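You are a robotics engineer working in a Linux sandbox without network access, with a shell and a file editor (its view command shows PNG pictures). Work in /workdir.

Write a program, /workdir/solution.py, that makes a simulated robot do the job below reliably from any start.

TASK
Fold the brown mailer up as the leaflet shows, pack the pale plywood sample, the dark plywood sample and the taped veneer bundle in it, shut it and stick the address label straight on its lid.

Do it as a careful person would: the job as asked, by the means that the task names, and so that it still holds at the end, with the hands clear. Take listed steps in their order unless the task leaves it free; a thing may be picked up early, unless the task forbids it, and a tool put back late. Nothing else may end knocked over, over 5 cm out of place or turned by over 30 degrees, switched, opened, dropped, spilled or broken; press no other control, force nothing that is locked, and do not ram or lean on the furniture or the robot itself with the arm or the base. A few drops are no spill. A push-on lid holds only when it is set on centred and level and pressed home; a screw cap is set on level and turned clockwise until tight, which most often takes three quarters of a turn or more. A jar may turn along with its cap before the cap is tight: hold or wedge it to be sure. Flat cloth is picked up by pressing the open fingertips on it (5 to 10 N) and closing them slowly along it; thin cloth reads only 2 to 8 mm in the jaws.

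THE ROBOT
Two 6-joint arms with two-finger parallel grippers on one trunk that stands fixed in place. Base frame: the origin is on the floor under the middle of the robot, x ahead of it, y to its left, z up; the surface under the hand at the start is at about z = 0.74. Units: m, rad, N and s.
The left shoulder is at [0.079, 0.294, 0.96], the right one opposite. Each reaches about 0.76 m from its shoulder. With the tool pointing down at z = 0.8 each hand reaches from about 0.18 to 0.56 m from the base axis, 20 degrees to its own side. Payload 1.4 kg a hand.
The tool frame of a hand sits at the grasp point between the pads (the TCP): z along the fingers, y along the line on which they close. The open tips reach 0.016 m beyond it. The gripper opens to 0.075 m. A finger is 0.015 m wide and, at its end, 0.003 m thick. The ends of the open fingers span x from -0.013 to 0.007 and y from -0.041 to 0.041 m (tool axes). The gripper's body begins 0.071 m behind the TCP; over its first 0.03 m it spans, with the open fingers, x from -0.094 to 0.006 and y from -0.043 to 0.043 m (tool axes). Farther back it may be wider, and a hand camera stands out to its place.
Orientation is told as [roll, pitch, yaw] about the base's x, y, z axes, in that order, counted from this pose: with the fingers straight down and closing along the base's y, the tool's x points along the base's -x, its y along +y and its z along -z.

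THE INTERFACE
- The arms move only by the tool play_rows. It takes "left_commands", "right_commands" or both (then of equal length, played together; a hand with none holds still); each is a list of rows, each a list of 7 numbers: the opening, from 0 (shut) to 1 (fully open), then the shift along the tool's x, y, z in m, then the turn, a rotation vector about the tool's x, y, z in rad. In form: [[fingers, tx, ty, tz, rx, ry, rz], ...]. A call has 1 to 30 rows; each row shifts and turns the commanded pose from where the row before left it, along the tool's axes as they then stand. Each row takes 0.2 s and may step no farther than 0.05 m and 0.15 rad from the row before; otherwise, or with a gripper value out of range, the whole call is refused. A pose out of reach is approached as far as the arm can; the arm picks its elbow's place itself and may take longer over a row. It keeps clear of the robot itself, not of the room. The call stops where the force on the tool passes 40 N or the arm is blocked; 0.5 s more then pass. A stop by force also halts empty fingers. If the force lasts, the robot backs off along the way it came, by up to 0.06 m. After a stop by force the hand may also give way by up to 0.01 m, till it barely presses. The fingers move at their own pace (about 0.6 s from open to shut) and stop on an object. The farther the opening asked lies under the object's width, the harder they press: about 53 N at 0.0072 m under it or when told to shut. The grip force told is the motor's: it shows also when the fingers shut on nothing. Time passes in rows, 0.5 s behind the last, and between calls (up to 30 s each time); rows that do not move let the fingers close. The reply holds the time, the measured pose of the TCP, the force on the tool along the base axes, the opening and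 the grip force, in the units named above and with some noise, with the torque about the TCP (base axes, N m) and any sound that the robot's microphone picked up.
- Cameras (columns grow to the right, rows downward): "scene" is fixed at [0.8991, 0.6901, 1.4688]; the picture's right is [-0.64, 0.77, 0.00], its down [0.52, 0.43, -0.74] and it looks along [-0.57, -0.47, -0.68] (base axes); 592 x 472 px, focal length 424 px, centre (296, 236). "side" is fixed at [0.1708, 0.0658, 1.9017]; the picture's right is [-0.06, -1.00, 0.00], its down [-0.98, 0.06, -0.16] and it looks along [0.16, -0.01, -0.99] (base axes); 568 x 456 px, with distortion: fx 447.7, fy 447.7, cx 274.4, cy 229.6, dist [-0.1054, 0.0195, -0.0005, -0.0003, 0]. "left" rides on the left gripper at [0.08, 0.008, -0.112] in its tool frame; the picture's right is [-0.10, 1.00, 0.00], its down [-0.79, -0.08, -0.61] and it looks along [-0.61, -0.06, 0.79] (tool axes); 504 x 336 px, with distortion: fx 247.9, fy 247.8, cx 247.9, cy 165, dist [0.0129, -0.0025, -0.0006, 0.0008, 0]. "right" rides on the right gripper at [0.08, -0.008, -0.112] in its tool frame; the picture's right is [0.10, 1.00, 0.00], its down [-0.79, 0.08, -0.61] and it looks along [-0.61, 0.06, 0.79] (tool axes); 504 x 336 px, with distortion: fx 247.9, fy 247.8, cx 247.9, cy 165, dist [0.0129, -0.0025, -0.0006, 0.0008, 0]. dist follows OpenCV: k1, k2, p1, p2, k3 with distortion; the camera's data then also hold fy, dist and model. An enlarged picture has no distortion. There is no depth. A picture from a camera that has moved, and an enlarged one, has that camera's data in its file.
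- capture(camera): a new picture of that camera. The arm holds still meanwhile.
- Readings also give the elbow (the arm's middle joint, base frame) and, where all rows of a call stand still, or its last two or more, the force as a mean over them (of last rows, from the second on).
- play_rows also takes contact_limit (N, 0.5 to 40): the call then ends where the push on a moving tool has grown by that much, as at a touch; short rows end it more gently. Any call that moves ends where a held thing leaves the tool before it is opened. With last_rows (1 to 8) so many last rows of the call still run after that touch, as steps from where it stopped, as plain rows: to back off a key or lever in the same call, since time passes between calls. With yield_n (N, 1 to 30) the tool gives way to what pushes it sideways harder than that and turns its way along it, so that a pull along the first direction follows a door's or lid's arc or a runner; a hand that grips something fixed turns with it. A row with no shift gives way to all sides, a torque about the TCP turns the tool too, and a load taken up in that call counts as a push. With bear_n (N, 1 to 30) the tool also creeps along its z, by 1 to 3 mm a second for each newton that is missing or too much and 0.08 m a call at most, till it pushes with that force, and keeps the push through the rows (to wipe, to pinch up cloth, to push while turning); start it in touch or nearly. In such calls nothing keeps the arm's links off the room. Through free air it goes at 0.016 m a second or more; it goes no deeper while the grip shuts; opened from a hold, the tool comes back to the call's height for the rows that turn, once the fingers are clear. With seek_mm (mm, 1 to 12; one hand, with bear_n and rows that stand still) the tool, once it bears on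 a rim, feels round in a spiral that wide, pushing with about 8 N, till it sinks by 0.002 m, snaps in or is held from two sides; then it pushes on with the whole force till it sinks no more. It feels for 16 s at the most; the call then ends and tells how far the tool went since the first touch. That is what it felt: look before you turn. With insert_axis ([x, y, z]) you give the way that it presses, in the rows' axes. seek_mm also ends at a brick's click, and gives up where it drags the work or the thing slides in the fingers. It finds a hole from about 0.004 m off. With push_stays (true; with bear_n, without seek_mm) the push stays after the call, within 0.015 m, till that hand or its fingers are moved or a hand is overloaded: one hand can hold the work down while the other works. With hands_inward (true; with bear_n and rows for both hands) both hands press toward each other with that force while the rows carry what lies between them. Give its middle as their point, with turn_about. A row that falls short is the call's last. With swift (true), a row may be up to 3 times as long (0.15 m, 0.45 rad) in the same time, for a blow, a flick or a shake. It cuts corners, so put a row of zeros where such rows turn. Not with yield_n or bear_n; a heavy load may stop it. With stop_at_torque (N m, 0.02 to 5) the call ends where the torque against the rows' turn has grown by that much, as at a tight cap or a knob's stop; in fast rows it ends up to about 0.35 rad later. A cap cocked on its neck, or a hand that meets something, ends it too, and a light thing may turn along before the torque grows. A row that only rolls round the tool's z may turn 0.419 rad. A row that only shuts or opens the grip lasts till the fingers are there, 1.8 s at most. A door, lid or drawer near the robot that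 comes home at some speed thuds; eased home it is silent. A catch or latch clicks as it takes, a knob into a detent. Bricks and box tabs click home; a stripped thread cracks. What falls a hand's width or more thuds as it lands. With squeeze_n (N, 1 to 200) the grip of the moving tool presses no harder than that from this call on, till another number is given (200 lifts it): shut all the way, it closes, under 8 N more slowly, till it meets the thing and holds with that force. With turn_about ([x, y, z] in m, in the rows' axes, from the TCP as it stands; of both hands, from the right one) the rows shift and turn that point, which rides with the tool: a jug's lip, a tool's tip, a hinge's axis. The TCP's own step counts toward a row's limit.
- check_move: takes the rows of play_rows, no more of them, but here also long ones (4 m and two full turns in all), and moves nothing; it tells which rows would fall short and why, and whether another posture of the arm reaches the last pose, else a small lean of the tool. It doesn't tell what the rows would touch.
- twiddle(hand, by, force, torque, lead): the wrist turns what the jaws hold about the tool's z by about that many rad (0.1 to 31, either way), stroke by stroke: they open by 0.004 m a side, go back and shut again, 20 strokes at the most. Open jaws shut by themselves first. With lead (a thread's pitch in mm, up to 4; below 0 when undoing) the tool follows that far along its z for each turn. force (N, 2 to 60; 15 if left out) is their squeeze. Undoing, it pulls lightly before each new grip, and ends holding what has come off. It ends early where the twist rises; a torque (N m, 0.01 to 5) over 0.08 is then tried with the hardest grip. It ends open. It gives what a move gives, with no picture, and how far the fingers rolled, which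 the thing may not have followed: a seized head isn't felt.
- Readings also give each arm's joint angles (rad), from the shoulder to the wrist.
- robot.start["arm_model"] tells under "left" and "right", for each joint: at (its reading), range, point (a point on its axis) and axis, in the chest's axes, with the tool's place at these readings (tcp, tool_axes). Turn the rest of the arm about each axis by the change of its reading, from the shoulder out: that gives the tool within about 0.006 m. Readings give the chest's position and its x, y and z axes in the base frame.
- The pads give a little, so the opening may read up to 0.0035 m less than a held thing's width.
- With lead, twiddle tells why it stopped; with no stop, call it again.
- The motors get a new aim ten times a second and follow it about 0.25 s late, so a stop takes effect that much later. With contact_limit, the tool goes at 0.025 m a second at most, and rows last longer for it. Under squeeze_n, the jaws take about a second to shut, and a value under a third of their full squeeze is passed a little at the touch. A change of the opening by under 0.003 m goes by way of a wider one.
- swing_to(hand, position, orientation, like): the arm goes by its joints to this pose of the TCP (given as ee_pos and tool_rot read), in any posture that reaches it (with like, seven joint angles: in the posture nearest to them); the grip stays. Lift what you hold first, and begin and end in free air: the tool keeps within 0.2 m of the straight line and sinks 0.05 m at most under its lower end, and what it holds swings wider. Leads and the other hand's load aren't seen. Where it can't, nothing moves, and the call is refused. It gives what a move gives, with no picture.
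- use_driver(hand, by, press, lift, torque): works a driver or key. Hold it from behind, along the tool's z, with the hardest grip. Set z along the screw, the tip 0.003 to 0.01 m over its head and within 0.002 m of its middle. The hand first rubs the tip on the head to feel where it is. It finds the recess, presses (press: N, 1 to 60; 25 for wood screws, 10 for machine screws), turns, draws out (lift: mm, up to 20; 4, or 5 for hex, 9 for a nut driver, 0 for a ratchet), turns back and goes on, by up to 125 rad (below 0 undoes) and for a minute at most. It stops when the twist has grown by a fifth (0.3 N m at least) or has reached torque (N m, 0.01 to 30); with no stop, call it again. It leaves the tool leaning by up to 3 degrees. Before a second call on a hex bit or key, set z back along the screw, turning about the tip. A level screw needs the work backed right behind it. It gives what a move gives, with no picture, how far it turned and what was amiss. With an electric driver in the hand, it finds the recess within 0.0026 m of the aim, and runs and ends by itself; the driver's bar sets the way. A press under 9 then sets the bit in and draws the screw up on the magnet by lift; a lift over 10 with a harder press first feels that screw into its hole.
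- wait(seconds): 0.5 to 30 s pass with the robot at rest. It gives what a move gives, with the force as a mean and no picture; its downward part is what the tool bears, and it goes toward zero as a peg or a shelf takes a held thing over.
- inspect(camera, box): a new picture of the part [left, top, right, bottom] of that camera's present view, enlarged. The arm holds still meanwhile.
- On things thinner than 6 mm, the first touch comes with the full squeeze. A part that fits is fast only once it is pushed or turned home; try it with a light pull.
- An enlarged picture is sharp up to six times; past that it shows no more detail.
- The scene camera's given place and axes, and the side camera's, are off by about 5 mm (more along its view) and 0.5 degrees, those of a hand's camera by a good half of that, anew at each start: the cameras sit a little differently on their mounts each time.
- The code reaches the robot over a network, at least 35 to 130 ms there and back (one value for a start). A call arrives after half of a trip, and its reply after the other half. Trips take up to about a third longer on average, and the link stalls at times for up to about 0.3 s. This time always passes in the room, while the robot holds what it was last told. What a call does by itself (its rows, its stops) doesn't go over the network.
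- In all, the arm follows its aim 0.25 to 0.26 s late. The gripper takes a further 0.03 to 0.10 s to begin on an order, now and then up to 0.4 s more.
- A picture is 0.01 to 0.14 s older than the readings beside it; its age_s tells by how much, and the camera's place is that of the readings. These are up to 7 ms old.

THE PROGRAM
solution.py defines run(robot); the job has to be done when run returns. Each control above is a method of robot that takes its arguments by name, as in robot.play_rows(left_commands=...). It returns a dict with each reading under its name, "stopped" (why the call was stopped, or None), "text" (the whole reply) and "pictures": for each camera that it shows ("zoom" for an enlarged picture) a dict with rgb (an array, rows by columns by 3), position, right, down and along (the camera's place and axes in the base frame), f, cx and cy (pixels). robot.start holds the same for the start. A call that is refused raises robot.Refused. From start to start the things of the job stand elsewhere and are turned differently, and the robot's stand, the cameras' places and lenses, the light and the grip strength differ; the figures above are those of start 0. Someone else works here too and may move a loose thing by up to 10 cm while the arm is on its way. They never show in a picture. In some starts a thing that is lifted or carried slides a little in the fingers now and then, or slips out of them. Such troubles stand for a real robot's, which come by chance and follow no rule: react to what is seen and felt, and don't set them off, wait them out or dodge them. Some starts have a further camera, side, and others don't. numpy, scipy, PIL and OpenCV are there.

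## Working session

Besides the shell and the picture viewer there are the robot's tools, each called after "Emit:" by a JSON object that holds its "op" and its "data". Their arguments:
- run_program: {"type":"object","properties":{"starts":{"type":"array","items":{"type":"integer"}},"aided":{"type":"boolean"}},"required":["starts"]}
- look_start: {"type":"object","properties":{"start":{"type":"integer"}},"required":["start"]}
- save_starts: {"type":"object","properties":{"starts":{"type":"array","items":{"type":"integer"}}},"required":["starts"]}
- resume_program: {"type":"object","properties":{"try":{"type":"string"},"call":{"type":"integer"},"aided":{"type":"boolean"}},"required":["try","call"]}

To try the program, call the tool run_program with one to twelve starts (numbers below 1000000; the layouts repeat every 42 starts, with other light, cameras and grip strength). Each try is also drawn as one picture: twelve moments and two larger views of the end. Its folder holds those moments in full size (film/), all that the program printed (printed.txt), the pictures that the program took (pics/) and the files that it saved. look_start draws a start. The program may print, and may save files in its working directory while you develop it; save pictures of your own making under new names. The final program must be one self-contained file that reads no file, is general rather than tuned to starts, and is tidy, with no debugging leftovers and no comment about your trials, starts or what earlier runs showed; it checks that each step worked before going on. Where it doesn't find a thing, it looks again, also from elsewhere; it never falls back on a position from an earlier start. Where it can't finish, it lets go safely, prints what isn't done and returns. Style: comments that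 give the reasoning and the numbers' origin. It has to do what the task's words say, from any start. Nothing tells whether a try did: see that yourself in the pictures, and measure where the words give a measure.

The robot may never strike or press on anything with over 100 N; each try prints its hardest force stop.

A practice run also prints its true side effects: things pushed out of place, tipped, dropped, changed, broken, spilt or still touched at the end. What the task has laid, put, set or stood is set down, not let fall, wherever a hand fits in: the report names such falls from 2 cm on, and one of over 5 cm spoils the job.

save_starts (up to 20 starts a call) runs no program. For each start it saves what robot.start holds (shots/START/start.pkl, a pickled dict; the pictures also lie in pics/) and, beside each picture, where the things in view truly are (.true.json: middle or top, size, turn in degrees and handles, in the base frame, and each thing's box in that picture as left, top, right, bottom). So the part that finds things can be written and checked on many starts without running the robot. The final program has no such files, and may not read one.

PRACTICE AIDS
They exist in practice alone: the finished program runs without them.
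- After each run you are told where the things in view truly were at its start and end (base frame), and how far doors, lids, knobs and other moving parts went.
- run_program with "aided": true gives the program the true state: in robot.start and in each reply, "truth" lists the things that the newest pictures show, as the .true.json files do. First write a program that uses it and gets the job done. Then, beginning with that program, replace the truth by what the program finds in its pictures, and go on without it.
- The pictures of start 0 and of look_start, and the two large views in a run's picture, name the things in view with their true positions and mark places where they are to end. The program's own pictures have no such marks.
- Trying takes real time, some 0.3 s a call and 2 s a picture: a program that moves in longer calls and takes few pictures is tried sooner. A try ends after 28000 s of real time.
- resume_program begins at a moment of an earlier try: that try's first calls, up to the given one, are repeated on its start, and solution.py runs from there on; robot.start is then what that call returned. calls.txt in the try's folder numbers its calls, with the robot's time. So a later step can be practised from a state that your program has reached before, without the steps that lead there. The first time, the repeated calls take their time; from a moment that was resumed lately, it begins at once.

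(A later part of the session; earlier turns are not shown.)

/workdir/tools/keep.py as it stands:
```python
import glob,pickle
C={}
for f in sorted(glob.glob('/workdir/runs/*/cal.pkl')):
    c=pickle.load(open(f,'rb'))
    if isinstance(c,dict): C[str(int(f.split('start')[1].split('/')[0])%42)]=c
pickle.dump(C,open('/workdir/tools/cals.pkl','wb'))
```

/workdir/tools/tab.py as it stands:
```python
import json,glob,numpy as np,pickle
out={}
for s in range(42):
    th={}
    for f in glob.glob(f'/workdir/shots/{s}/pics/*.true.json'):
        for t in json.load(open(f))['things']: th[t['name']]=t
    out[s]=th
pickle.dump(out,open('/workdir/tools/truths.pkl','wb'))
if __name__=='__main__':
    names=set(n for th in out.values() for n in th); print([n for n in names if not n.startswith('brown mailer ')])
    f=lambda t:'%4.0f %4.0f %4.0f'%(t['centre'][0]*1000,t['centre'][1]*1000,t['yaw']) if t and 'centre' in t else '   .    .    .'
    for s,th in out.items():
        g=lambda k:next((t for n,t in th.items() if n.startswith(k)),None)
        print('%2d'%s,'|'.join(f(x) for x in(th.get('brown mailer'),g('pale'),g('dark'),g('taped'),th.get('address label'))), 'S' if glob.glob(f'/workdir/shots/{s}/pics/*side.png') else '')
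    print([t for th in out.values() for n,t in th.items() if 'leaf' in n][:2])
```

```bash
cd /workdir; cat src/ops.py
```

```text
STIFF={'fw':.45,'bw':.5,'l':.45,'tf':.43,'fe':.145,'be':.145,'ow':.3,'wt':.3,'iw':.3,'lw':.27}
def stiffness(n): return STIFF.get(n) or STIFF[n[1:]]
def moment(n,th,rest): return 1000*stiffness(n)*rad(max(0,min(th-rest,.36*th+10)))
def sprung(th): return max(0,min(.6*th,.75*(th-18)))
def bent(ang,**k): return dict(ang,**k)
class Hinge:
    """the crease of panel n, abreast of its point x, y"""
    def __init__(s,ang,n,x,y):
        parent,at,out,_=PANELS[n]; R,t=fold(ang)[parent]; s.r=(A([x,y])-at)@out; s.name=n; s.x,s.y=x,y
        s.c=R@[*(A([x,y])-s.r*A(out)),1.5]+t; s.e=R@[*out,0]; s.n=R[:,2]
    def out(s,th): return s.e*np.cos(rad(th))+s.n*np.sin(rad(th))
    def at(s,th,r,off): return s.c+r*s.out(th)-(off+1.5)*s.out(th+90)
    def polar(s,p,off):
        a,b=(p-s.c)@s.e,(p-s.c)@s.n; r=np.hypot(a,b); return (deg(np.arctan2(b,a)+np.arcsin(min(1,(off+1.5)/r)))+90)%360-90,r
def between(x,xs,Rs):
    u=np.interp(x,xs,range(len(xs))); i=min(int(u),len(xs)-2); return Rs[i]@expm((u-i)*logm(Rs[i].T@Rs[i+1]))
def grab(b,h,w,N=12):
    """takes hold of a handle, sets its wall upright and leans on it"""
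    (above,_),(at,_),*way=w.path(b.ang,0)[:-3]; travel(b,h,above,28); b.go({h:at},v=14); b.grip(h,0,hold=3,squeeze_n=50); b.show('grab',[h]); b.held[h]=w,dict(b.ang)
    if w.n=='fw': return b.go({h:[at.but(g=0,F=-6*Z),way[-1][0].but(F=-N*Z)]},v=8,w=.06,tag='handle')
    rest=b.ang['bw']
    for g,ang in way:
        th=ang['bw']; _,y,z=g.p-[0,61.5,1.5]; swivels=th>95-w.slip; M=moment('bw',th,rest)+30*np.cos(rad(th))+(100 if swivels else -80); down=np.clip(M/max(-y,1),4,11 if y<2 else 5)
        b.go({h:g.but(F=[0,-np.clip((M+down*y)/z,0,.35*down+1.5),-down])},v=6,w=.06,tag='erect',squeeze_n=18 if swivels else 50)
    b.go({h:g.but(F=-N*Z)},tag='handle',hold=1,squeeze_n=50)
def hold(b,h,g,N=19):
    if hasattr(g,'handle'): return grab(b,h,g.handle)
    travel(b,h,g.but(p=g.p-45*g.R[:,2]),g.g); b.go({h:g.by(0,0,10)}); b.go({h:g.by(0,0,0)},v=6); b.go({h:g.but(F=-N*Z)},tag='hold')
def unhold(b,h,far=45,fast=False):
    """a wall that nothing holds fast is eased back to where it rests, since it overshoots if it snaps back"""
    if h in b.held:
        w,before=b.held.pop(h); angs=w.eased(before)[:1 if fast else 3]
        b.go({h:[w.goal(e,F=-3*Z) for e in angs]},v=7,w=.07,tag='ease'); b.go({h:w.goal(angs[-1],28)},rows=4,squeeze_n=200); return b.go({h:w.goal(angs[-1],28,55)},v=20)
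    g=b.goal(h).but(F=0*Z); b.go({h:[g,g.but(p=g.p-far*g.R[:,2])]})
def park(b,*hands):
    for h in hands or sorted(NAME,key=lambda h:-b.at(h)[2]):
        travel(b,h,WATCH,75)
        if b.arm[h].astray or np.abs(b.arm[h].qm-b.arm[h].q).max()>.02: b.anchor(h)
def sweep(b,h,p,Rs,offs,rest,step,most):
    """carries the finger round the crease. The arm is soft, so it leans on with most of the crease's force, and adds what its lag shows to be missing"""
    H=p.H; aimed=None; th=p.ths[0]; extra=0; along=lambda a,v:np.interp(a,p.ths,v)
    for i in range(24):
        th,r=H.polar(b.at(h),along(th+step/2,offs))
        if th>p.ths[-1]-2: break
        if aimed is not None:
            lag=aimed-th
            if extra>=most and lag>.8*asked: break
            extra=np.clip(extra+.02*most*(lag-1)*r/50,-.3*most,most)
        aimed=min(th+step,p.ths[-1]+2); asked=aimed-th; mid=(th+2*aimed)/3; want=along(aimed,p.radii)
        F=(.75*moment(H.name,aimed,rest)/want+extra)*(H.out(mid+90)-H.out(mid)*np.tan(rad(12*np.clip((r-want)/5+1,0,1.6))))
        b.go({h:G(H.at(aimed,r+np.clip(want-r,-5,3),along(aimed,offs))+along(aimed,p.shifts)*p.axis,between(aimed,p.ths,Rs),0,F)},v=8,tag=f'{H.name}{th:.0f}r{r:.0f}x{extra:.0f}')
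    return th
class Push:
    """a fold by one finger tip: the way in, the sweep from first to goal with the tip at the panel's points spot(angle), and the way back out"""
    def __init__(s,b,n,spot,first,goal,enter,leave,also=(),along=lambda th:{}):
        s.H=Hinge(b.ang,n,*spot(first)); s.k=len(enter); s.ths=np.linspace(first,goal,int((goal-first)/24)+2); s.axis=np.cross(s.H.e,s.H.n)
        hinges=[Hinge(b.ang,n,*spot(th)) for th in s.ths]; s.radii=[e.r for e in hinges]; s.shifts=[(e.c-s.H.c)@s.axis for e in hinges]
        s.after=bent(b.ang,**{n:max(sprung(goal),b.ang[n]) if goal>100 else goal-6}); back=np.linspace(goal,s.after[n],4)[1:]
        at=lambda th,gap,where:Contact(n,*where,bent(b.ang,**{n:th},**along(th)),gap,also,most=np.interp(th,[60,110],[30,13]) if also else 13)
        s.stages=enter+[at(th,0,spot(th)) for th in s.ths]+[at(th,gap,spot(goal)) for th,gap in zip(back,(1,2,10))]+leave(s.after)
def plan_push(b,pushes,near):
    best=(np.inf,)
    for p in pushes: best=team(b,p.stages,(lambda P,o:near(P,o,p)) if callable(near) else near,best)
    if len(best)==1: return None
    return *best,[p for p in pushes if p.stages is best[3]][0]
def pause(b,seconds):
    while seconds>0: b.last={**b.last,**b.r.wait(seconds=min(30,seconds))}; seconds-=30
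    b.truth()
def push(b,pushes,near,step=11,most=7,dwell=0,lift=0):
    plan=plan_push(b,pushes,near)
    if not plan: raise Short('no plan')
    cost,h,g,stages,goals,p=plan; n=p.H.name; rest=b.ang[n]; j=p.k+len(p.ths); log('plan',n,round(cost,1),NAME[h],p.H.x,'hold',getattr(g,'handle',g.p),g.R[:,2].round(1),g.g)
    travel(b,h,goals[0],0); hold(b,-h,g)
    if lift: e=g.handle.goal(bent(b.ang,fw=84)); b.go({-h:[e,e.by(0,0,lift)]},v=8,w=.07,tag='lift')
    for i,(s,e) in enumerate(zip(stages[1:p.k+1],goals[1:]),1):
        if lift and i==p.k: b.go({-h:[g.handle.goal(bent(b.ang,fw=87)),g.but(g=0,F=-12*Z)]},v=6,w=.07,tag='lower')
        if e.p[2]<9 and not isinstance(s,Contact): b.exact(h,e,1.5,v=15,tag='in')
        else: b.go({h:e.but(F=.6*s.n*moment(n,s.ang[n],rest)/norm(e.p-p.H.c)) if isinstance(s,Contact) else e},v=10 if isinstance(s,Contact) else 20,tag='in')
    sweep(b,h,p,[e.R for e in goals[p.k:j]],[s.off(e.R[None])[0] for s,e in zip(stages[p.k:j],goals[p.k:])],rest,step,most)
    pause(b,dwell); b.show('top'); F=b.goal(h).F
    b.go({h:[e.but(F=u*norm(F)*s.n) for e,s,u in zip(goals[j:j+3],stages[j:],(.35,.12,0))]},v=9,tag='out'); b.go({h:goals[j+3:]},v=25); unhold(b,-h)
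def front_pushes(b,goal=140):
    r=b.ang['fw']; a=bent(b.ang,fw=max(r,14)); out=[]
    for x in(45,-45,22,-22,68,-68):
        enter=[Stage([x,-142,60],b.ang),Stage([x,-138,8],b.ang),Stage([x,-119,6.5+max(0,r-20)*.6],a,{'fw':12})] if r<40 else [Stage([x,-135,80],b.ang),Contact('fw',x,-108,b.ang,14)]
        out.append(Push(b,'fw',lambda th:(x,np.interp(th,[32,70,100,140],[-114,-108,-108,-114])),max(r+8,32) if r<40 else r,goal,enter,lambda e:[Stage([x,-105,100],e)]))
    return out
def flat_ear_pushes(b,n,goal=145):
    s=1 if n[0]=='r' else -1; r=b.ang[n]; out=[]
    for y in(88,):
        enter=[Stage([s*190,y,60],b.ang),Stage([s*176,y,8],b.ang),Stage([s*148,y,7],bent(b.ang,**{n:max(r,20)}),{n:30})]
        out.append(Push(b,n,lambda th:(s*np.interp(th,[30,70],[146,150]),y),max(r+8,30),goal,enter,lambda e:[Stage([s*135,y,100],e)]))
    return out
def erect(b,n,dwell=18):
    """raises the back wall by its ear n while the other hand holds the front wall"""
    plan=team(b,handle_stages(bent(b.ang,fw=87),*by_ear(n)),by_front(87))
    if len(plan)==1: raise Short('no plan')
    cost,h,g,_,goals=plan; log('plan erect',round(cost,1),NAME[h],goals[0].handle,'hold',g.handle)
    travel(b,h,goals[0],28); hold(b,-h,g); grab(b,h,goals[0].handle); pause(b,dwell); b.show('top'); unhold(b,h); unhold(b,-h)
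def ear_pushes(b,n,goal=150):
    """the finger slides down the ear as it folds it, which draws the wall in; a level finger would push the wall back out"""
    s=1 if n[0]=='r' else -1; k=1 if n[1]=='b' else -1; r=b.ang[n]; out=[]
    for y in((80,) if k>0 else(88,98)):
        H=Hinge(b.ang,n,s*150,k*y); clear=lambda e:Stage(H.at(e[n],H.r+12,28)+45*Z,e)
        out.append(Push(b,n,lambda th:(s*150,k*np.interp(th,[70,goal],[y,75])),r,goal,[clear(b.ang),Contact(n,s*150,k*y,b.ang,16)],lambda e:[clear(e)]))
    return out
def near_hinge(P,o,p):
    d=P-p.H.c; lever=np.abs(d@p.axis)/o; return np.where(lever<1.65,7*lever**2,np.inf)+norm(d[:,:2],axis=1)/80+abs(o-60)/20
def ear_pose(way,t,o,y,F=0):
    s,k,cam,beta=way; out=k*Y; R0=frame(-Z*np.cos(rad(beta))-cam*X*np.sin(rad(beta)),cam*X)
    return G([s*126,k*y,2.7+5*np.sin(rad(beta))],rot(k*X,t)@R0,o,-F*Z,TIP-Y*np.sign(R0[:,1]@out)*(o/2+1.2))
def ear_stages(b,n,top):
    k=1 if n=='bw' else -1; rest=b.ang[n]; t0=max(-2.4,rest-20); ways=[(s,k,cam,beta) for s in(1,-1) for cam in(1,-1) for beta in(20,26,32,38)]; like=A([((w[3]-28)/12)**2 for w in ways])
    touch={e+p:45 for e in'rl' for p in(n[0]+'e','ow','lw')}; stages=[Posed([ear_pose(w,t0,70,58).by(0,0,45+rest*.6) for w in ways],b.ang,touch,like)]
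    return ways,stages+[Posed([ear_pose(w,t,o,y) for w in ways],bent(b.ang,**{n:max(rest,t+rest-max(t0,0))}),touch) for t,o,y in[(t0,70,58)]+[(t,55,63) for t in np.linspace(t0,top,5)[1:]]]
def plan_ear(b,n):
    best=(np.inf,)
    for top in(60,50,40):
        ways,stages=ear_stages(b,n,top); k=ways[0][1]; plan=team(b,stages,lambda P,o:norm((P-[0,k*30,0])[:,:2],axis=1)/60+abs(o-56)/20)
        if plan[0]+(60-top)/4<best[0]: best=plan[0]+(60-top)/4,plan[1],plan[2],ways[stages[0].goals.index(plan[4][0])],top
        if best[0]<(70-top)/4+2: break
    return best
def take_ear(b,h,way,rest,top):
    """pinches an ear up off the table, clamps it edge to edge and tilts it, and its wall with it, to top"""
    a=b.arm[h]; P=lambda *e:ear_pose(way,*e); up=rot(way[1]*X,rest)@Z
    for i in range(10):
        t=(-2.4,-3.4,-1.4)[i%3] if rest<5 else rest-4
        b.go({h:P(t,69,58).by(*12*up)}); b.exact(h,P(t,69,57).by(0,0,4),v=5); b.go({h:P(t,69,57,6)},rows=2)
        b.go({h:P(t,60,58,8)},rows=2,squeeze_n=10); b.go({h:P(t,62,58,8).but(g=52)},tag='shut'); t+=7
        b.go({h:P(t,a.opening,121-a.opening,8).but(g=50)},w=.035,tag='tilt'); b.go({h:P(t,55,64.6,5).but(g=43)},rows=3,hold=1,squeeze_n=35,tag='clamp')
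        for goal in np.linspace(t,top,int((top-t)/15)+2)[1:]:
            if a.opening<49: break
            b.go({h:P(goal,55,64.6-goal/20,5).but(g=43).by(0,0,goal/40)},w=.05,tag='tilt'); t=goal
        log('EAR',i,a.opening)
        if a.opening>49: return
        drop_ear(b,h,way,t,20)
    raise Short('ear slips')
def drop_ear(b,h,way,t,far=55):
    e=ear_pose(way,t,62,63).by(0,0,1.5); b.go({h:e},squeeze_n=200,tag='open'); b.go({h:e.but(p=e.p-20*e.R[:,2])},v=8,tag='off'); b.go({h:e.but(p=e.p-far*e.R[:,2])})
def raise_by_ear(b,n,dwell=20):
    plan=plan_ear(b,n)
    if len(plan)==1: raise Short('no ear')
    cost,h,g,way,top=plan; log('plan ear',n,round(cost,1),NAME[h],way,top,'hold',g.p,g.R[:,2].round(1),g.g); rest=b.ang[n]
    travel(b,h,ear_pose(way,0,70,58).by(0,0,45+rest*.6),70); hold(b,-h,g); take_ear(b,h,way,rest,top); pause(b,dwell); t=.55*top-3
    b.go({h:ear_pose(way,t,55,63,2).but(g=43).by(0,0,1.5)},w=.07,tag='back'); drop_ear(b,h,way,t); unhold(b,-h)
def slide_path(b,pose): return np.linspace([*b.c[:2],b.yaw],pose,int(max(norm(b.c[:2]-pose[:2])/25,abs(pose[2]-b.yaw)/6))+2)
def plan_haul(b,pose):
    P=slide_path(b,pose); best=(np.inf,)
    for n in('bw','fw'):
        if b.ang[n]>40: continue
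        ways,stages=ear_stages(b,n,max(12,b.ang[n]+10)); last=stages[-1]; ang=last.ang
        for h in NAME:
            cost=lambda b,s:rate(b,h,A([g.p+g.R@(TIP-g.pt) for g in s.goals]),A([g.R for g in s.goals]),s.opening,s.ang,s.touch)
            c=stages[0].like+np.max([cost(b,s)[2] for s in stages],0)
            if c.min()>=best[0]: continue
            qs,_,cs=zip(*[cost(moved(b,p),last) for p in P[np.linspace(0,len(P)-1,5).astype(int)]])
            c=c+np.max([*cs,cost(moved(b,pose),stages[0])[2]],0)+np.where(np.abs(np.diff(qs,axis=0)).max((0,2))>1.5,np.inf,0)
            if c.min()<best[0]: best=c.min(),h,ways[c.argmin()],b.ang[n]
    return best
def haul(b,*pose):
    """slides the flat blank to a new pose by one of its ears"""
    plan=plan_haul(b,pose)
    if len(plan)==1: raise Short('no haul')
    cost,h,way,rest=plan; top=max(12,rest+10); log('plan haul',round(cost,1),NAME[h],way); travel(b,h,ear_pose(way,0,70,58).by(0,0,45+rest*.6),70); take_ear(b,h,way,rest,top)
    g=ear_pose(way,top-4,55,64).but(g=43).by(0,0,4); b.go({h:[b.into(g,p) for p in slide_path(b,pose)]},v=15,w=.07,tag='haul'); b.set(*pose); drop_ear(b,h,way,top-8); b.box()
def moved(b,pose): c=copy.copy(b); c.set(*pose); return c
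RAISE=((15,4,4,45,55,1.2),(35,6,6,45,55,1.5),(60,7,6,45,55,1.7),(80,7,6,45,55,2),(90,8,7,45,55,2.5))
ROLL=((90,28,12,42,55,3),(90,52,13,38,48,3.5),(90,74,13,35,40,4),(90,90,15,33,32,5),(90,90,35,35,22,4.5),(90,90,55,39,12,4),(90,89,72,43,4,3.5),(90,78,93,45,0,3.5),(90,74,104,45,0,3))
class Flap:
    """stages of a hand at side flap n. The inner finger pushes the inner wall at r from its crease, and the outer finger comes to back the outer wall"""
    def __init__(s,b,n,handle):
        s.n=n; s.s=1 if n=='r' else -1; s.ways=[(beta,cam,y) for beta in(0,10,20,30,40) for cam in(-1,1) for y in(0,-12,-22)]; s.stages=[]; s.now=bent(b.ang,**handle[1])
    def add(s,x,z,t,o,ang,F=(0,0)):
        goals=[]
        for beta,cam,y in s.ways:
            R=rot(Y,s.s*t)@rot(X,beta)@frame(-Z,cam*Y); goals.append(G([s.s*x,y,z],R,o,[s.s*F[0],0,F[1]],TIP-Y*np.sign(s.s*R[0,1])*o/2))
        s.stages.append(Posed(goals,ang,{s.n+k:70 for k in('ow','wt','iw','fe','be')},A([(beta/30)**2+abs(y+10)/24 for beta,_,y in s.ways])/10))
    def push(s,ow,wt,iw,r,t,f,gap=0):
        ang=bent(s.now,**{s.n+k:a for k,a in zip(('ow','wt','iw'),(ow,wt,iw))}); R,t0=fold(ang)[s.n+'iw']; x,_,z=(R@[s.s*(173.1+r),0,-1.5-gap]+t0)*[s.s,1,1]
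        s.add(x,z,t,(ow>85)*np.clip((105-x)/np.cos(rad(t)),0,75),ang,f*(R[:,2]*[s.s,1,1])[::2])
def raise_flap(b,n,lift=34):
    """the mailer is lifted by its front wall, so that a finger gets under the flat flap"""
    handle=by_front(87); f=Flap(b,n,handle); x,_,z=on(f.now,n+'iw',f.s*235.8,0,0)*[f.s,1,1]; z=max(6.5,z-20)
    for e in((x+30,z+45,50),(x+20,z+2,55),(x-14,z,55)): f.add(*e,0,f.now)
    for e in RAISE[:3]: f.push(*e)
    f.push(28,3,3,45,55,0); f.push(28,3,3,90,55,0,8); plan=team(b,f.stages,handle)
    if len(plan)==1: raise Short('no plan')
    cost,h,g,_,goals=plan; log('plan raise',n,round(cost,1),NAME[h],'hold',g.handle)
    travel(b,h,goals[0],0); hold(b,-h,g); g=g.but(g=0); b.go({-h:[g,g.by(0,0,lift)]},v=8,tag='lift')
    b.go({h:goals[1]},v=15); b.go({h:goals[2]},v=6,tag='under'); b.go({-h:[g,g.but(F=-13*Z)],h:goals[3]},v=6,tag='lower')
    b.go({h:goals[4:6]},v=10,tag='raise'); b.go({h:goals[6:]},v=15,tag='out'); unhold(b,-h)
REROLL=((90,72,56,45,18,4),(90,78,72,45,8,4))+ROLL[-2:]
def roll_stages(b,n,handle,dr=-12):
    f=Flap(b,n,handle); ow,wt,iw=(b.ang[n+k] for k in('ow','wt','iw'))
    if wt<25:
        f.push(ow,wt,iw,90,55,0,15); f.push(ow,wt,iw,45,55,0,15)
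        for e in RAISE:
            if e[0]>ow: f.push(*e)
        for e in ROLL: f.push(*e[:3],e[3]+dr*(e[2]<60),*e[4:])
    else:
        for th,r,t,o,back,F in((ow,50,55,75,60,0),(ow,50,55,75,10,0),((ow+90)/2,48,55,75,0,1.5),(90,46,55,75,0,3),(90,42,40,68,0,3)):
            ang=bent(f.now,**{n+'ow':th}); x,_,z=on(ang,n+'ow',f.s*(103.3+r),0,0)*[f.s,1,1]+rot(Y,t)@[-o,0,back]; f.add(x,z,t,o,ang,-F*A([np.sin(rad(th)),-np.cos(rad(th))]))
        f.push(90,wt+5,iw+5,45,27,3)
        for e in REROLL: f.push(*e)
    ang=f.stages[-1].ang; f.add(94,20,0,14,ang); f.add(88,85,0,24,ang); f.add(97.5,80,0,0,ang)
    return f.stages
def roll(b,n,dr=-12,squeeze=60):
    other='rl'[n=='r']; handle=by_front(91) if b.ang[other+'ow']>80 else by_ear(other+'be'); stages=roll_stages(b,n,handle,dr); plan=team(b,stages,handle); state=lambda tag:log(tag,b.clicks-clicks,[b.ang[n+k] for k in('ow','wt','iw')],b.ang['bw'],b.ang['fw'],a.opening)
    if len(plan)==1: raise Short('no plan')
    cost,h,g,_,goals=plan; log('plan roll',n,round(cost,1),NAME[h],goals[-1].p,goals[-1].R[:,2],goals[-1].R[:,0],'hold',g.handle); clicks=b.clicks; a=b.arm[h]
    travel(b,h,goals[0],goals[0].g); hold(b,-h,g); b.go({h:goals[1]},v=15,squeeze_n=12); dF=0*Z; path=goals[2:-3]
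    for i,e in enumerate(path,len(ROLL)-len(path)):
        for k in range(1+2*(i>1)):
            b.go({h:e.but(F=e.F+dF)},v=8,w=.07,tag=f'roll{i}'); free=[i<5,1,1]; need=b.need(h)*free; dF=dF*free+.6*need; dF*=min(1,6/(norm(dF)+1e-6))
            if norm(need)<1.5: break
        if i==3: state('DWELT')
    shut,up,over=goals[-3:]
    for k in range(4):
        b.go({h:shut.but(g=0)},rows=3,hold=6,squeeze_n=squeeze if k<2 else 60); b.show('shut'); state('SHUT')
        if a.opening<13: break
        b.go({h:shut.but(g=a.opening+4)},hold=1); state('EASED')
    b.zoom('scene',(0,0,40),330); b.go({h:shut.but(g=0)},hold=3,squeeze_n=10); state('LIGHT')
    b.go({h:[shut.by(0,y,-z,g=0,F=-9*Z) for y,z in((8,2),(-8,4),(0,6))]},v=4,tag='slide'); state('SLID')
    b.go({h:shut.but(p=b.at(h,shut.pt))}); b.grip(h,24,squeeze_n=200); state('OPEN'); b.go({h:up},v=20,tag='up'); b.truth()
    if b.ang[n+'ow']>80 and b.clicks==clicks:
        b.exact(h,over); b.go({h:over.by(0,0,-13)},v=5); b.go({h:over.by(0,0,-14,F=-22*Z)},tag='press'); pause(b,3); b.zoom('scene',(0,0,40),330); state('PRESSED'); b.go({h:[over.by(0,0,-13),over.by(0,0,15)]})
    unhold(b,-h,fast=b.clicks>clicks); state('ROLLED')
def carry(b,x,y,yaw):
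    """one hand takes the front wall from above and slides the mailer to a new pose"""
    P=slide_path(b,(x,y,yaw)); Rw,t=fold(b.ang)['fw']; up=-Rw[:,1]; touch={'fw':60}
    goals=[G(Rw@[u,-103,1.5]+t,rot(Rw[:,2],beta)@frame(-up,cam*X),26) for u in(30,-30) for beta in range(-40,41,10) for cam in(1,-1)]; best=(np.inf,)
    for h in NAME:
        p=A([g.p for g in goals]); R=A([g.R for g in goals]); c=rate(b,h,p+45*up,R,26,b.ang,touch)[2]+np.abs(R[:,:,2]@X)
        c=c+np.max([rate(moved(b,pose),h,p,R,26,b.ang,touch)[2] for pose in P[np.linspace(0,len(P)-1,5).astype(int)]],0)
        if c.min()<best[0]: best=c.min(),h,goals[c.argmin()]
    if len(best)==1: raise Short('no carry')
    c,h,g=best; log('carry',c,h,g.p,g.R[:,2]); travel(b,h,g.by(*50*up),g.g); b.go({h:g},v=12); b.grip(h,0,hold=3,squeeze_n=30); b.show('held')
    path=[G((moved(b,pose).c+rot(Z,pose[2])@g.p-b.c)@b.M,b.M.T@rot(Z,pose[2])@g.R) for pose in P]; b.go({h:path},v=15,w=.07,tag='carry')
    b.grip(h,g.g,squeeze_n=200); e=path[-1].but(g=g.g); b.go({h:e.by(*50*(e.R@g.R.T@up))},v=20,tag='up'); b.box()
def cheapest(b,h,ways,like,touch):
    """ways[k][i] is the goal of way k at moment i; gives the cost of each way"""
    cost=A(like,float)
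    for goals,t in zip(zip(*ways),touch): cost=cost+rate(b,h,A([g.p+g.R@(TIP-g.pt) for g in goals]),A([g.R for g in goals]),goals[0].g,b.ang,t)[2]
    return cost
def transfer(b,n,places,z=0):
    """takes sample n across its width and sets it down at the best of these places (pose and cost), z above the table"""
    grips=[(G([u,0,4+5*abs(np.sin(rad(beta)))],rot(Y,beta)@frame(-Z,cam*X),72),(beta/30)**2+abs(u)/15) for beta in range(-45,46,9) for cam in(1,-1) for u in(0,-14,14)]
    ways=[]; like=[]
    for g,c in grips:
        for pose,k in places:
            for turn in(0,180):
                take=b.into(g,b.things[n]); put=b.into(g,(*pose[:2],pose[2]+turn)).by(0,0,z,g=56)
                ways.append([take,take.by(0,0,50),take.by(0,0,95),put.by(0,0,95-z),put.by(0,0,35),put]); like.append(c+k)
    cost,h,way=min(((c.min(),h,ways[c.argmin()]) for h in NAME for c in[cheapest(b,h,ways,like,[{n:40,'table':15}]*3+[{n:40,'table':15,'base':15}]*3)]),key=lambda e:e[0])
    if cost==np.inf: raise Short('no transfer')
    take,above,high,over,_,put=way; log('transfer',n,round(cost,1),NAME[h],take.p,take.R[:,2],put.p); travel(b,h,above,72)
    before=b.things[n]; b.zoom(NAME[h],take.p,200); b.box()
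    if norm(np.subtract(before,b.things[n]))>4: return transfer(b,n,places,z)
    b.go({h:take},v=15,tag='at')
    b.grip(h,40,hold=3,squeeze_n=30); b.show('held'); b.go({h:high.but(g=40)},v=25); del b.blocks[n]; travel(b,h,over,load=58)
    b.go({h:put.by(0,0,25,g=40)},v=25); b.go({h:put.but(g=40,F=-2*Z)},v=6,tag='down'); b.grip(h,58,squeeze_n=200); b.go({h:over.but(g=58)},v=25,tag='up')
def label_grips():
    return [(G([0,-32,0],rot(Z,az)@aim(tilt,90,roll),36),((tilt-65)/15)**2+(az/25)**2) for tilt in(45,55,65,75,85) for az in(0,-20,20,-40,40) for roll in(90,-90)]
def take_label(b,place,z):
    ways=[]; like=[]
    for g,c in label_grips():
        take=b.into(g,b.things['label']).by(0,0,75); put=b.into(g,place).by(0,0,z+3,g=0); back=-take.R[:,2]*[1,1,0]
        ways.append([take.by(*35*back),take,take.by(*30*back+50*Z,g=0),put.by(0,0,50),put]); like.append(c)
    c=cheapest(b,RIGHT,ways,like,[{'feeder':20}]*3+[{'base':20,'l':20}]*2); log('label',c.min(),ways[c.argmin()][1].R[:,2])
    if c.min()==np.inf: raise Short('no label')
    return ways[c.argmin()]
def leeway(b,pose):
    """the least gap between the mailer and the things on the table at this pose, and on the way there"""
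    T=fold(b.ang); P=np.vstack([EDGE_AT[EDGE_PANEL==i][::2]@R.T+t for i,(R,t) in enumerate(T.values())])
    gaps=[min(k.away(P@rot(Z,p[2]).T+[*p[:2],TABLE]).min() for k in b.blocks.values()) for p in slide_path(b,pose)]
    return gaps[-1],min(gaps[1:])-min(gaps[0],15)
def places(b,best,spread):
    """poses for the mailer, the better ones first"""
    found=[]
    for d in[A([x,y,a]) for x in(0,-30,30,-60) for y in(0,40,80,120,-40) for a in(0,10,-10,20)]:
        gap,way=leeway(b,best+d)
        if gap>12 and way>-3: found.append((((d/spread)**2).sum()+(max(0,60-gap)/25)**2,tuple(best+d)))
    return [p for _,p in sorted(found)]
def gaze(b,h,p,far,slant=25):
    """points the hand's camera at the place p (base frame) from this far, as steeply as the arm can; p comes to lie clear of the fingers in the picture"""
    Rm,pm=mount(h); R=b.M.T@POSES; ray=R@Rm@unit([0,-.1,1]); tips=b.M.T@(p-b.c)-far*ray+R@(TIP-pm); steep=deg(np.arccos(-ray[:,2])); k=np.flatnonzero(steep<50)
    q,B,c=rate(b,h,tips[k],R[k],75,b.ang); ok=c<np.inf
    if not ok.any(): raise Short('no view')
    c[ok]+=crowd(apart(B[ok],b.balls(-h)))+cramp(room(b,B[ok],b.ang)/2); c+=(steep[k]/slant)**2+(norm(q-b.arm[h].q,axis=1)/2.5)**2; i=k[c.argmin()]; travel(b,h,G(tips[i],R[i],75),75)
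```

```bash
cd /workdir; cat src/end.py; cat tools/mock.py tools/mk.py
```

```text
def clasp(n,way,ang,o=0,back=0,F=(0,0,0)):
    """the jaws across panel n: their tips at its point, pointing along d in its plane"""
    at,d,cam=way; R,t=fold(ang)[n]; z=R@d; u=cam*R[:,2]; return G(R@[*at,1.5]+t-back*z,np.c_[np.cross(u,z),u,z],o,F)
def wing_pushes(b,n,goal=156):
    """the finger takes the wing low down, where it has little leverage on the lid's crease"""
    s=1 if n[0]=='r' else -1; r=b.ang[n]; out=[]
    for x,y in((137,180),):
        H=Hinge(b.ang,n,s*x,y); clear=lambda e:Stage(H.at(e[n],H.r+30,28)+25*Z,e)
        out.append(Push(b,n,lambda th:(s*x,y),r,goal,[clear(b.ang),Contact(n,s*x,y,b.ang,16)],lambda e:[clear(e)],along=lambda th:{'l':b.ang['l']+7*np.cos(rad(th))*min(1,(th-r)/20)}))
    return out
def tuck_ways():
    return [(((s*x,y),[-s*np.sin(rad(lean)),-np.cos(rad(lean)),0],cam),(lean/90)**2) for lean,x,y in((0,0,260),(10,20,260),(20,25,261),(30,30,262),(40,36,263),(50,42,264),(60,48,266)) for s in(1,-1) for cam in(1,-1)]
def twist_stages(b,n,ways,path):
    ways,like=zip(*ways); angs=[b.ang]
    for k in path:
        a,e=angs[-1],bent(angs[-1],**k); m=int(max(abs(e[j]-a[j]) for j in k)/25)+1
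        angs+=[{j:a[j]+(e[j]-a[j])*i/m for j in a} for i in range(1,m+1)]
    stage=lambda ang,*k:Posed([clasp(n,w,ang,*k) for w in ways],ang,{n:90},A(like)/6)
    return [stage(b.ang,28,62),stage(b.ang,28)]+[stage(a,3) for a in angs[1:]]+[stage(angs[-1],18),stage(angs[-1],18,62)]
def plan_twist(b,n,ways,path,near=None):
    stages=twist_stages(b,n,ways,path)
    if near: return team(b,stages,near)
    best=(np.inf,)
    for h in NAME:
        options=choices(b,h,stages); cost,goals=chain(options) if options else(np.inf,0)
        if cost<best[0]: best=cost,h,None,stages,goals
    return best
def twist(b,n,ways,paths,near=None,press=0,dwell=14):
    """grips panel n and turns it about its creases; the first of the paths that the arm can follow is taken"""
    for path in paths:
        plan=plan_twist(b,n,ways,path,near)
        if len(plan)>1: break
    else: raise Short('no twist')
    cost,h,g,stages,goals=plan; log('plan twist',n,round(cost,1),NAME[h],path,goals[1].p,goals[1].R[:,2],goals[1].R[:,0],g and g.p); travel(b,h,goals[0],28)
    if g: hold(b,-h,g)
    b.go({h:goals[1]},v=12,tag='at'); b.grip(h,0,hold=3,squeeze_n=45); b.show('held')
    for i in range(2,len(goals)-2):
        before,now,after=(s.ang for s in stages[i-1:i+2]); b.go({h:goals[i].but(g=0,F=-press*fold(now)['l'][0][:,1])},v=10,w=.08,tag='twist')
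        if any(before[k]<now[k]>after[k] for k in now): pause(b,dwell); b.show('top'); b.zoom('scene',(0,0,120),420)
    b.go({h:goals[-3].but(g=0)}); b.go({h:goals[-2]},hold=2,squeeze_n=200,tag='open'); b.go({h:goals[-1]},v=15,tag='off')
    if g: unhold(b,-h)
def near_middle(P): return norm(P[:,:2],axis=1)/50
def close_stages(b,x=0,rB=40):
    """the open jaws straddle the lid's front edge, one tip on the lid and one on the tuck flap"""
    ways=[(x,lean,cam,more) for x in(0,35,-35) for lean in(0,15,-15,30,-30,40,-40) for cam in(1,-1) for more in(0,8)]; like=A([(lean/30)**2+abs(x)/50+more/16 for x,lean,_,more in ways]); stages=[]
    touch={'l':70,'tf':70}
    def add(th,phi,r,t,back=0,wider=0,press=0):
        ang=bent(b.ang,l=th,tf=phi,fw=90); T=fold(ang); goals=[]; nl=T['l'][0][:,2]; nt=T['tf'][0][:,2]
        for x,lean,cam,more in ways:
            R=rot(X,t+more)@rot(Y,lean)@frame(-Z,cam*X); u=R[:,1]*np.sign(R[1,1]); clear=abs(np.sin(rad(lean)))*5
            if press: p=on(ang,'l',x,124.3+r,-clear); o=wider; F=press*nl
            else:
                B=on(ang,'tf',x,244.2+r,-clear); o=(on(ang,'l',0,200,-clear)-B)@nl/(u@nl); p=B+o*u; rA=(p-on(ang,'l',x,124.3))@T['l'][0][:,1]
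                Mt=.68*moment('tf',phi,b.ang['tf']); F=nt*Mt/r+nl*(not wider)*max(0,.9*moment('l',th,b.ang['l'])-Mt*(1+120*np.cos(rad(phi))/r))/rA; o=min(75,o+wider); p=B+o*u
            goals.append(G(p-back*R[:,2],R,o,F*(not back),TIP+(R.T@u)*o/2))
        stages.append(Posed(goals,ang,touch,like/10))
    th,phi=b.ang['l'],b.ang['tf']; add(th,phi,45,0,40,20); add(th,phi,45,0,8,20)
    for e in((3,65,45,0,0,16),(6,85,45,0,0,12),(10,102,44,0,0,6),(16,112,43,0),(30,114,42,0),(45,114,rB,0),(56,114,rB,3),(61,114,rB,6),(66,112,rB-2,10)):
        if e[1]>phi: add(max(e[0],th+e[0]/3),*e[1:])
    for th,r,o,press in((70,62,75,4),(79,70,75,4),(88,78,75,4)): add(th,90,r,15,0,o,press)
    add(90,90,78,15,40,75,1)
    return stages
def solo_plan(b,stages):
    best=(np.inf,)
    for h in NAME:
        options=choices(b,h,stages); cost,goals=chain(options) if options else(np.inf,0)
        if cost<best[0]: best=cost,h,None,stages,goals
    return best
def close(b):
    plan=solo_plan(b,close_stages(b))
    if len(plan)==1: raise Short('no close')
    cost,h,_,stages,goals=plan; log('plan close',round(cost,1),NAME[h],goals[4].p,goals[4].R[:,2],[round(g.g) for g in goals]); travel(b,h,goals[0],goals[0].g); b.go({h:goals[1]},v=12,tag='at'); dF=0*Z
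    for i,e in enumerate(goals[2:-1]):
        for k in range(3):
            b.go({h:e.but(F=e.F+dF)},v=7,w=.07,tag=f'close{i}'); need=b.need(h); dF=dF+.6*need; dF*=min(1,5/norm(dF))
            if norm(need)<1: break
        if i in(2,4,6,7,8,9): b.zoom('scene',(0,0,80),320); b.last={**b.last,**b.r.capture(camera=NAME[-h])}
    b.go({h:e.but(p=b.at(h,e.pt),F=-12*Z)},tag='press'); pause(b,15); b.show('pressed'); b.go({h:e.but(p=b.at(h,e.pt),F=0*Z)}); b.go({h:goals[-1]},v=10,tag='off')
def pack(b):
    for n,(x,z) in zip(('pale','taped','dark'),((-30,3),(30,3),(0,21))):
        b.box(); b.blocks.pop('pale',0) if z>3 else 0; b.blocks.pop('taped',0) if z>3 else 0
        transfer(b,n,[(b.world(x,4,90),0)],z); park(b); look(b)
def stick(b):
    f=b.blocks['feeder']=copy.copy(b.feeder); f.half=f.half-[12,12,6]; del b.blocks['label']; h=RIGHT; pre,take,up,over,put=take_label(b,b.world(20,0,0),66.5); P=take.p
    def see():
        b.zoom('scene',b.at(h),260); t=b.th['address label']; log('LAB',b.M.T@(A(t['centre'])*1000-b.c),t['yaw']-b.yaw,t['tilt'],t['size'])
    travel(b,h,pre,36); b.go({h:take},v=10,tag='at'); b.grip(h,0,hold=4,squeeze_n=20); b.show('held')
    b.go({h:take.by(*(up.p-P)*.3,g=0)},v=5,tag='peel'); b.go({h:up},v=8,tag='up'); travel(b,h,over); see(); b.go({h:put},v=6,tag='put'); see()
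    R=LEANS[56]; p=np.tile([20,25,68.],(len(R),1)); _,B,c=rate(b,-h,p,R,40,b.ang,{'l':20}); ok=c<np.inf; c[ok]+=crowd(apart(B[ok],b.balls(h))); log('press',c.min())
    if c.min()==np.inf: raise Short('no press')
    hold(b,-h,G(p[0],R[c.argmin()],40),10); see(); b.grip(h,10,hold=3); back=-put.R[:,2]*[1,1,0]; b.go({h:put.by(*(35*back+3*Z),g=10)},v=4,tag='off'); see(); b.go({h:put.by(*(45*back+50*Z),g=40)},tag='off'); unhold(b,-h); see()
# smoke test of solution.py on an ideal robot: mock.py START
import os,sys,pickle,json,glob
s0=int(sys.argv[1]); os.makedirs(f'/tmp/m_start{s0}',exist_ok=True); os.chdir(f'/tmp/m_start{s0}'); exec(open('/workdir/solution.py').read())
class Mock:
    Refused=Exception
    def __init__(s):
        s.start=pickle.load(open(f'/workdir/shots/{s0%42}/start.pkl','rb')); s.t=0; s.n=0
        s.start['truth']=[t for f in glob.glob(f'/workdir/shots/{s0%42}/pics/*.true.json') for t in json.load(open(f))['things']]
        if CMD:
            for h in NAME: s.start[NAME[h]+'_joint angles']=np.insert(CMD[h]['qc'],2,0)
            s.start['truth']=[]; ANG.update(CMD['ang'])
        s.pose={h:fk(h,np.delete(A(s.start[NAME[h]+'_joint angles']),2))[:2] for h in NAME}; s.l=dict(s.start,text='',stopped=None,truth=[])
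    def play_rows(s,**k):
        for h in NAME:
            p,R=s.pose[h]
            for r in k.get(NAME[h]+'_commands',[]): p=p+R@A(r[1:4])*1000; R=R@expm(r[4:]); s.l[NAME[h]+'_opening']=r[0]*.075
            s.pose[h]=p,R; s.l[NAME[h]+'_joint angles']=np.insert(ik(h,p,R)[0],2,0)
        s.t+=.5+.2*max(len(k.get(n+'_commands',[])) for n in NAME.values()); s.l['t']=round(s.t,1); return dict(s.l)
    def capture(s,camera): return dict(s.l,pictures=s.start['pictures'])
    def inspect(s,**k): return dict(s.l)
    def wait(s,seconds): return dict(s.l)
    def swing_to(s,**k): return dict(s.l)
Rig.need=lambda s,h:A([0,0,1e-6]); Rig.at=lambda s,h,pt=TIP:s.goal(h,pt).p
ANG={k:0 for k in PANELS}; ANG.update({a.split('=')[0]:float(a.split('=')[1]) for a in sys.argv[2:]}); _tr=Rig.truth
def _t(s): _tr(s); s.ang=dict(ANG)
Rig.truth=_t; _b=Rig.box
def _box(s):
    if not hasattr(s,'blocks'): _b(s)
Rig.box=_box; _rf=raise_flap
def raise_flap(b,n): _rf(b,n); ANG[n+'ow']=27; b.truth()
_tk=take_ear
def take_ear(b,h,*a):
    try: _tk(b,h,*a)
    except Short as e:
        if str(e)!='ear slips': raise
_e=raise_by_ear
def raise_by_ear(b,n,*a): _e(b,n,*a); ANG[n]=28; b.truth()
_s=sweep
def sweep(b,h,p,*a,**k): r=_s(b,h,p,*a,**k); ANG[p.H.name]={'fw':85,'bw':66}.get(p.H.name,85); b.truth(); return r
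_c=carry
def carry(b,*p): _c(b,*p); b.set(*p)
_tf=transfer
def transfer(b,n,places,*a):
    _tf(b,n,places,*a); p=places[0][0]; b.things[n]=p; b.blocks[n]=Block([*p[:2],749],p[2],[50,24,9])
_r=roll
def roll(b,n,*a): _r(b,n,*a); ANG.update({n+k:90 for k in('ow','wt','iw')},fw=90,bw=90); b.truth()
_tw=twist
def twist(b,n,*a,**k): _tw(b,n,*a,**k); ANG[n]=50; b.truth()
_cl=close
def close(b): _cl(b); ANG.update(l=90,tf=90); b.truth()
learn=lambda *a:True
m=Mock(); t0=time.time(); run(m); print('time',m.t,'cpu',round(time.time()-t0)); print(''.join(l for l in open('log.txt') if l.startswith(('FAIL','RETRY','press ','plan','ear','drag ','carry','transfer','label'))))
if os.path.exists('cal.pkl'): os.remove('cal.pkl')
# mk.py EXP [RUN CALL]: builds solution.py from lib.py + geo.py + ops.py + EXP; with RUN CALL embeds the commanded state at that call
import sys,pickle,glob,base64
exec(open("/workdir/tools/keep.py").read())
pre='CMD=None\nCALS=%r\n'%({k:{h:c.tolist() for h,c in v.items()} for k,v in pickle.load(open('/workdir/tools/cals.pkl','rb')).items()},)
if len(sys.argv)>2:
    d=sorted(glob.glob(f'/workdir/runs/{sys.argv[2]}*'))[0]; n=int(sys.argv[3])
    t=float([l for l in open(d+'/calls.txt') if l.split()[0]==str(n)][0].split()[1])
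    f=open(d+'/rec.pkl','rb'); best=None
    try:
        while 1:
            r=pickle.load(f)
            if r[2]['t']<=t+0.06: best=r
    except EOFError: pass
    print('resume after',best[0],best[2]['t']); pre+='import pickle,base64\nCMD=pickle.loads(base64.b64decode(%r))\n'%base64.b64encode(pickle.dumps(best[1]))
open('/workdir/solution.py','w').write(pre+''.join(open(f'/workdir/src/{n}.py').read() for n in('lib','geo','vis','plan','ops','end',sys.argv[1])))
```

```bash
cd /workdir; python3 tools/tab.py; cat tools/o.py | head -60
```

```text
['label feeder', 'pale plywood sample', 'dark plywood sample', 'taped veneer bundle', 'address label', 'brown mailer']
 0  357   -1  -69| 334  464   77| 476  330 -155| 260 -249   -9| 382 -344 -123 S
 1  419  118  160| 266  405  127| 612  439 -114| 430 -291   15| 573 -235  -53 S
 2  379  147 -125| 293  505 -111| 538  403  -56| 368 -260 -161| 535 -213  -81 S
 3  421   58 -110| 432  393   18| 627  249 -138| 456 -226  -31| 426 -408  -64 S
 4  322   89 -105| 249  470 -109| 434  461   38| 294 -247  131| 515 -251  -56 S
 5  513   90  146| 330  344  159| 494  380   36| 368 -365  -10| 641 -166  -98 S
 6  470  152 -179| 347  494  139| 550  467 -157| 325 -322  160| 508 -250  -90 S
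 7  424   28 -119| 392  307 -126| 581  372  -15| 296 -358   31| 477 -392  -64 S
 8  394   18 -116| 363  293  120| 526  448  -57| 430 -428 -118| 669 -284 -123 S
 9  363   85 -106| 385  454  -71| 550  417   68| 307 -278 -157| 565 -176 -102 S
10  422   69 -116| 555  474  -95| 396  352  -44| 351 -317 -124| 471 -249  -61 S
11  336  -10  -92| 466  264  -44| 421  385  136| 285 -457 -121| 626 -303  -61 S
12  464  131  142| 321  402  -47| 572  336   -5| 361 -330  126| 457 -356  -89 S
13  280  -18  -83| 406  333  -50| 543  229   99| 294 -392  -75| 451 -303 -112 S
14  287  -62  -71| 492  390  -93| 471  195    1| 291 -387  174| 592 -343  -86 S
15  394   10    7| 293  371 -122| 447  566  -81| 345 -226   78| 501 -243  -60 S
16  417  142  -86| 272  410   69| 561  489   60| 397 -286  -95| 509 -187  -59 S
17  489  141 -143| 435  449  -74| 585  423 -165| 525 -383    1| 482 -224 -110 S
18  462   66 -137| 341  290  161| 512  419  102| 358 -394   90| 450 -347  -86 S
19  394  101  -97| 274  355   22| 553  445   86| 285 -291   17| 512 -312 -116 S
20  269  174 -113| 396  525   65| 500  340   -9| 394 -124  -63| 546 -133  -97 S
21  424   69  -72| 517  344   96| 635  337  -38| 514 -280   65| 656 -276  -59 S
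22  444   91 -112| 376  432   25| 536  424 -114| 258 -342  106| 585 -187 -123 S
23  284   49 -114| 318  443   36| 554  274  118| 416 -386  -14| 549 -256  -78 S
24  424  -46 -108| 482  287 -141| 630  301  179| 507 -392  119| 647 -325 -116 S
25  266  229  -39| 331  592 -117| 196  486  -12| 218 -209  174| 502 -124  -98 S
26  309  -35  -75| 278  283  102| 490  361 -178| 321 -379   32| 575 -262  -92 S
27  468   27 -175| 270  331 -107| 537  278   23| 292 -281 -153| 477 -439  -93 S
28  438  194  -93| 326  511  -67| 652  427    8| 468 -326 -120| 581 -182  -60 S
29  262   95 -110| 288  401  -74| 466  379  120| 237 -254  -91| 322 -273 -112 S
30  461   12  -22| 334  434   51| 468  540  116| 289 -188   86| 515 -213  -90 S
31  429 -107   30| 576  291   19| 434  364 -161| 237 -396  115| 458 -350  -90 S
32  336  119  -87| 442  438  152| 565  319  164| 364 -212  -52| 628 -209  -66 S
33  448   -4 -111| 435  232   64| 637  325  -10| 499 -497   51| 698 -405 -107 S
34  357  -35  -83| 359  307  -39| 562  408   16| 282 -348 -132| 428 -327  -82 S
35  456  -53  -78| 347  272   39| 585  223 -144| 402 -358  -40| 566 -344  -60 S
36  371   99 -104| 333  433  -43| 543  417 -156| 353 -234  -15| 456 -265  -88 S
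37  433   22  -87| 467  347 -161| 479  536  110| 360 -363 -102| 640 -236  -53 S
38  398 -119  -22| 291  197 -165| 462  261  -63| 296 -363   57| 458 -380 -111 S
39  461  -16 -127| 386  362   89| 608  298  158| 370 -400   21| 594 -389 -123 S
40  327   81  -78| 358  541   92| 473  360  101| 621  -62  174| 385 -252  -86 S
41  462  -21  -88| 571  234  124| 401  331    1| 371 -337   48| 660 -330  -74 S
[]
# offline planner bench
import os,sys,time
os.chdir('/tmp'); CMD=None
for _n in('lib','geo','vis','plan','ops','end'): exec(open(f'/workdir/src/{_n}.py').read())
os.chdir('/workdir')
class Off(Rig):
    def __init__(s,pose,**ang):
        s.ang=dict({k:0 for k in PANELS},**ang); s.set(*pose); s.blocks={}; s.things={}; s.arm={h:type('a',(),{'cal':USUAL*0}) for h in NAME}
def taz(R):
    z=R[:,2]; t=deg(np.arccos(-z[2])); az=deg(np.arctan2(z[1],z[0])); r=logm(aim(t,az).T@R)[2]; return f'({t:.0f},{az:.0f},{deg(r):.0f})'
def tell(b,plan,full=1):
    if not plan or len(plan)==1: print('none'); return
    cost,h,g,stages,way=plan[:5]; print(round(cost,1),NAME[h],'hold',g and (g.p,taz(g.R),g.g))
    if full:
        C=rate(b,-h,g.p[None],g.R[None],g.g,b.ang,{'base':20})[1][0] if g else None
        for s,e in zip(stages,way):
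            q,B,c=rate(b,h,e.p[None],e.R[None],e.g,s.ang,s.touch,e.pt)
            print('  ',e.p.round(),taz(e.R),deg(q[0]).round(),round(c[0],1),room(b,B[0],s.ang,s.touch,1),g and round(float(apart(B,C)[0])),g and room(b,C,s.ang,{'base':20},1),f'off{s.off(e.R[None])[0]:.0f}' if hasattr(s,'off') else '')
def log(*a): VERB and print(*a)
VERB=0
def solo(b,pushes):
    best=(np.inf,'.')
    for p in pushes:
        for h in NAME:
            o=choices(b,h,p.stages)
            if o: best=min(best,(chain(o)[0],NAME[h][0]))
    return best
def amap(f,ang,xs=(480,400,320),ys=(100,0,-100),yaws=(-180,-150,-120,-105,-90)):
    print('    '+' '.join(f'{a:<13}' for a in yaws))
    for x in xs:
        o=''
        for a in yaws:
            for y in ys:
                b=Off((x,y,a),**ang); c,h=solo(b,f(b)); o+=f'{h}{min(c,99):<3.0f}' if c<np.inf else '.   '
            o+='| '
        print(x,o)
def counts(b,h,stages):
    o=[]
    for s in stages: p,l=s.place(POSES); o.append(int((rate(b,h,p,POSES,s.opening,s.ang,s.touch)[2]+l<np.inf).sum()))
    return o
def why(b,h,stages,k):
    for s in stages:
        e=s.goals[k]; R=b.M@e.R; q,m=ik(h,b.c+b.M@e.p-R@e.pt,R); B=balls(h,q,e.g); print('  ',e.p.round(),taz(e.R),e.g,deg(q).round(),round(deg(m)),room(b,B,s.ang,s.touch,1))
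def hold_near(s): return lambda P:norm((P-[-10*s,0,0])[:,:2]*[1,2],axis=1)/40+np.where(s*P[:,0]>15,np.inf,0)
def blame(b,h,stages,ks=None,label=lambda k:k):
    for k in ks or range(len(stages[0].goals)):
        o=[]
        for i,s in enumerate(stages):
            e=s.goals[k]; R=b.M@e.R; q,m=ik(h,b.c+b.M@e.p-R@e.pt,R); B=balls(h,q,e.g); bad={n:v for n,v in room(b,B,s.ang,s.touch,1).items() if v[0]<.3}
            lim=np.minimum(q-LIM[:,0],LIM[:,1]-q)
            if deg(m)<4: o.append(f'{i}:q{lim.argmin()+1}({deg(m):.0f})')
            elif bad: o.append(f'{i}:'+','.join(f'{n}{v[1]}({v[0]})' for n,v in bad.items()))
        print(label(k),' '.join(o[:5]) or 'OK')
BOX=dict(fw=90,bw=90,rfe=90,lfe=90,rbe=90,lbe=90,row=90,low=90,rwt=90,lwt=90,riw=90,liw=90)
```

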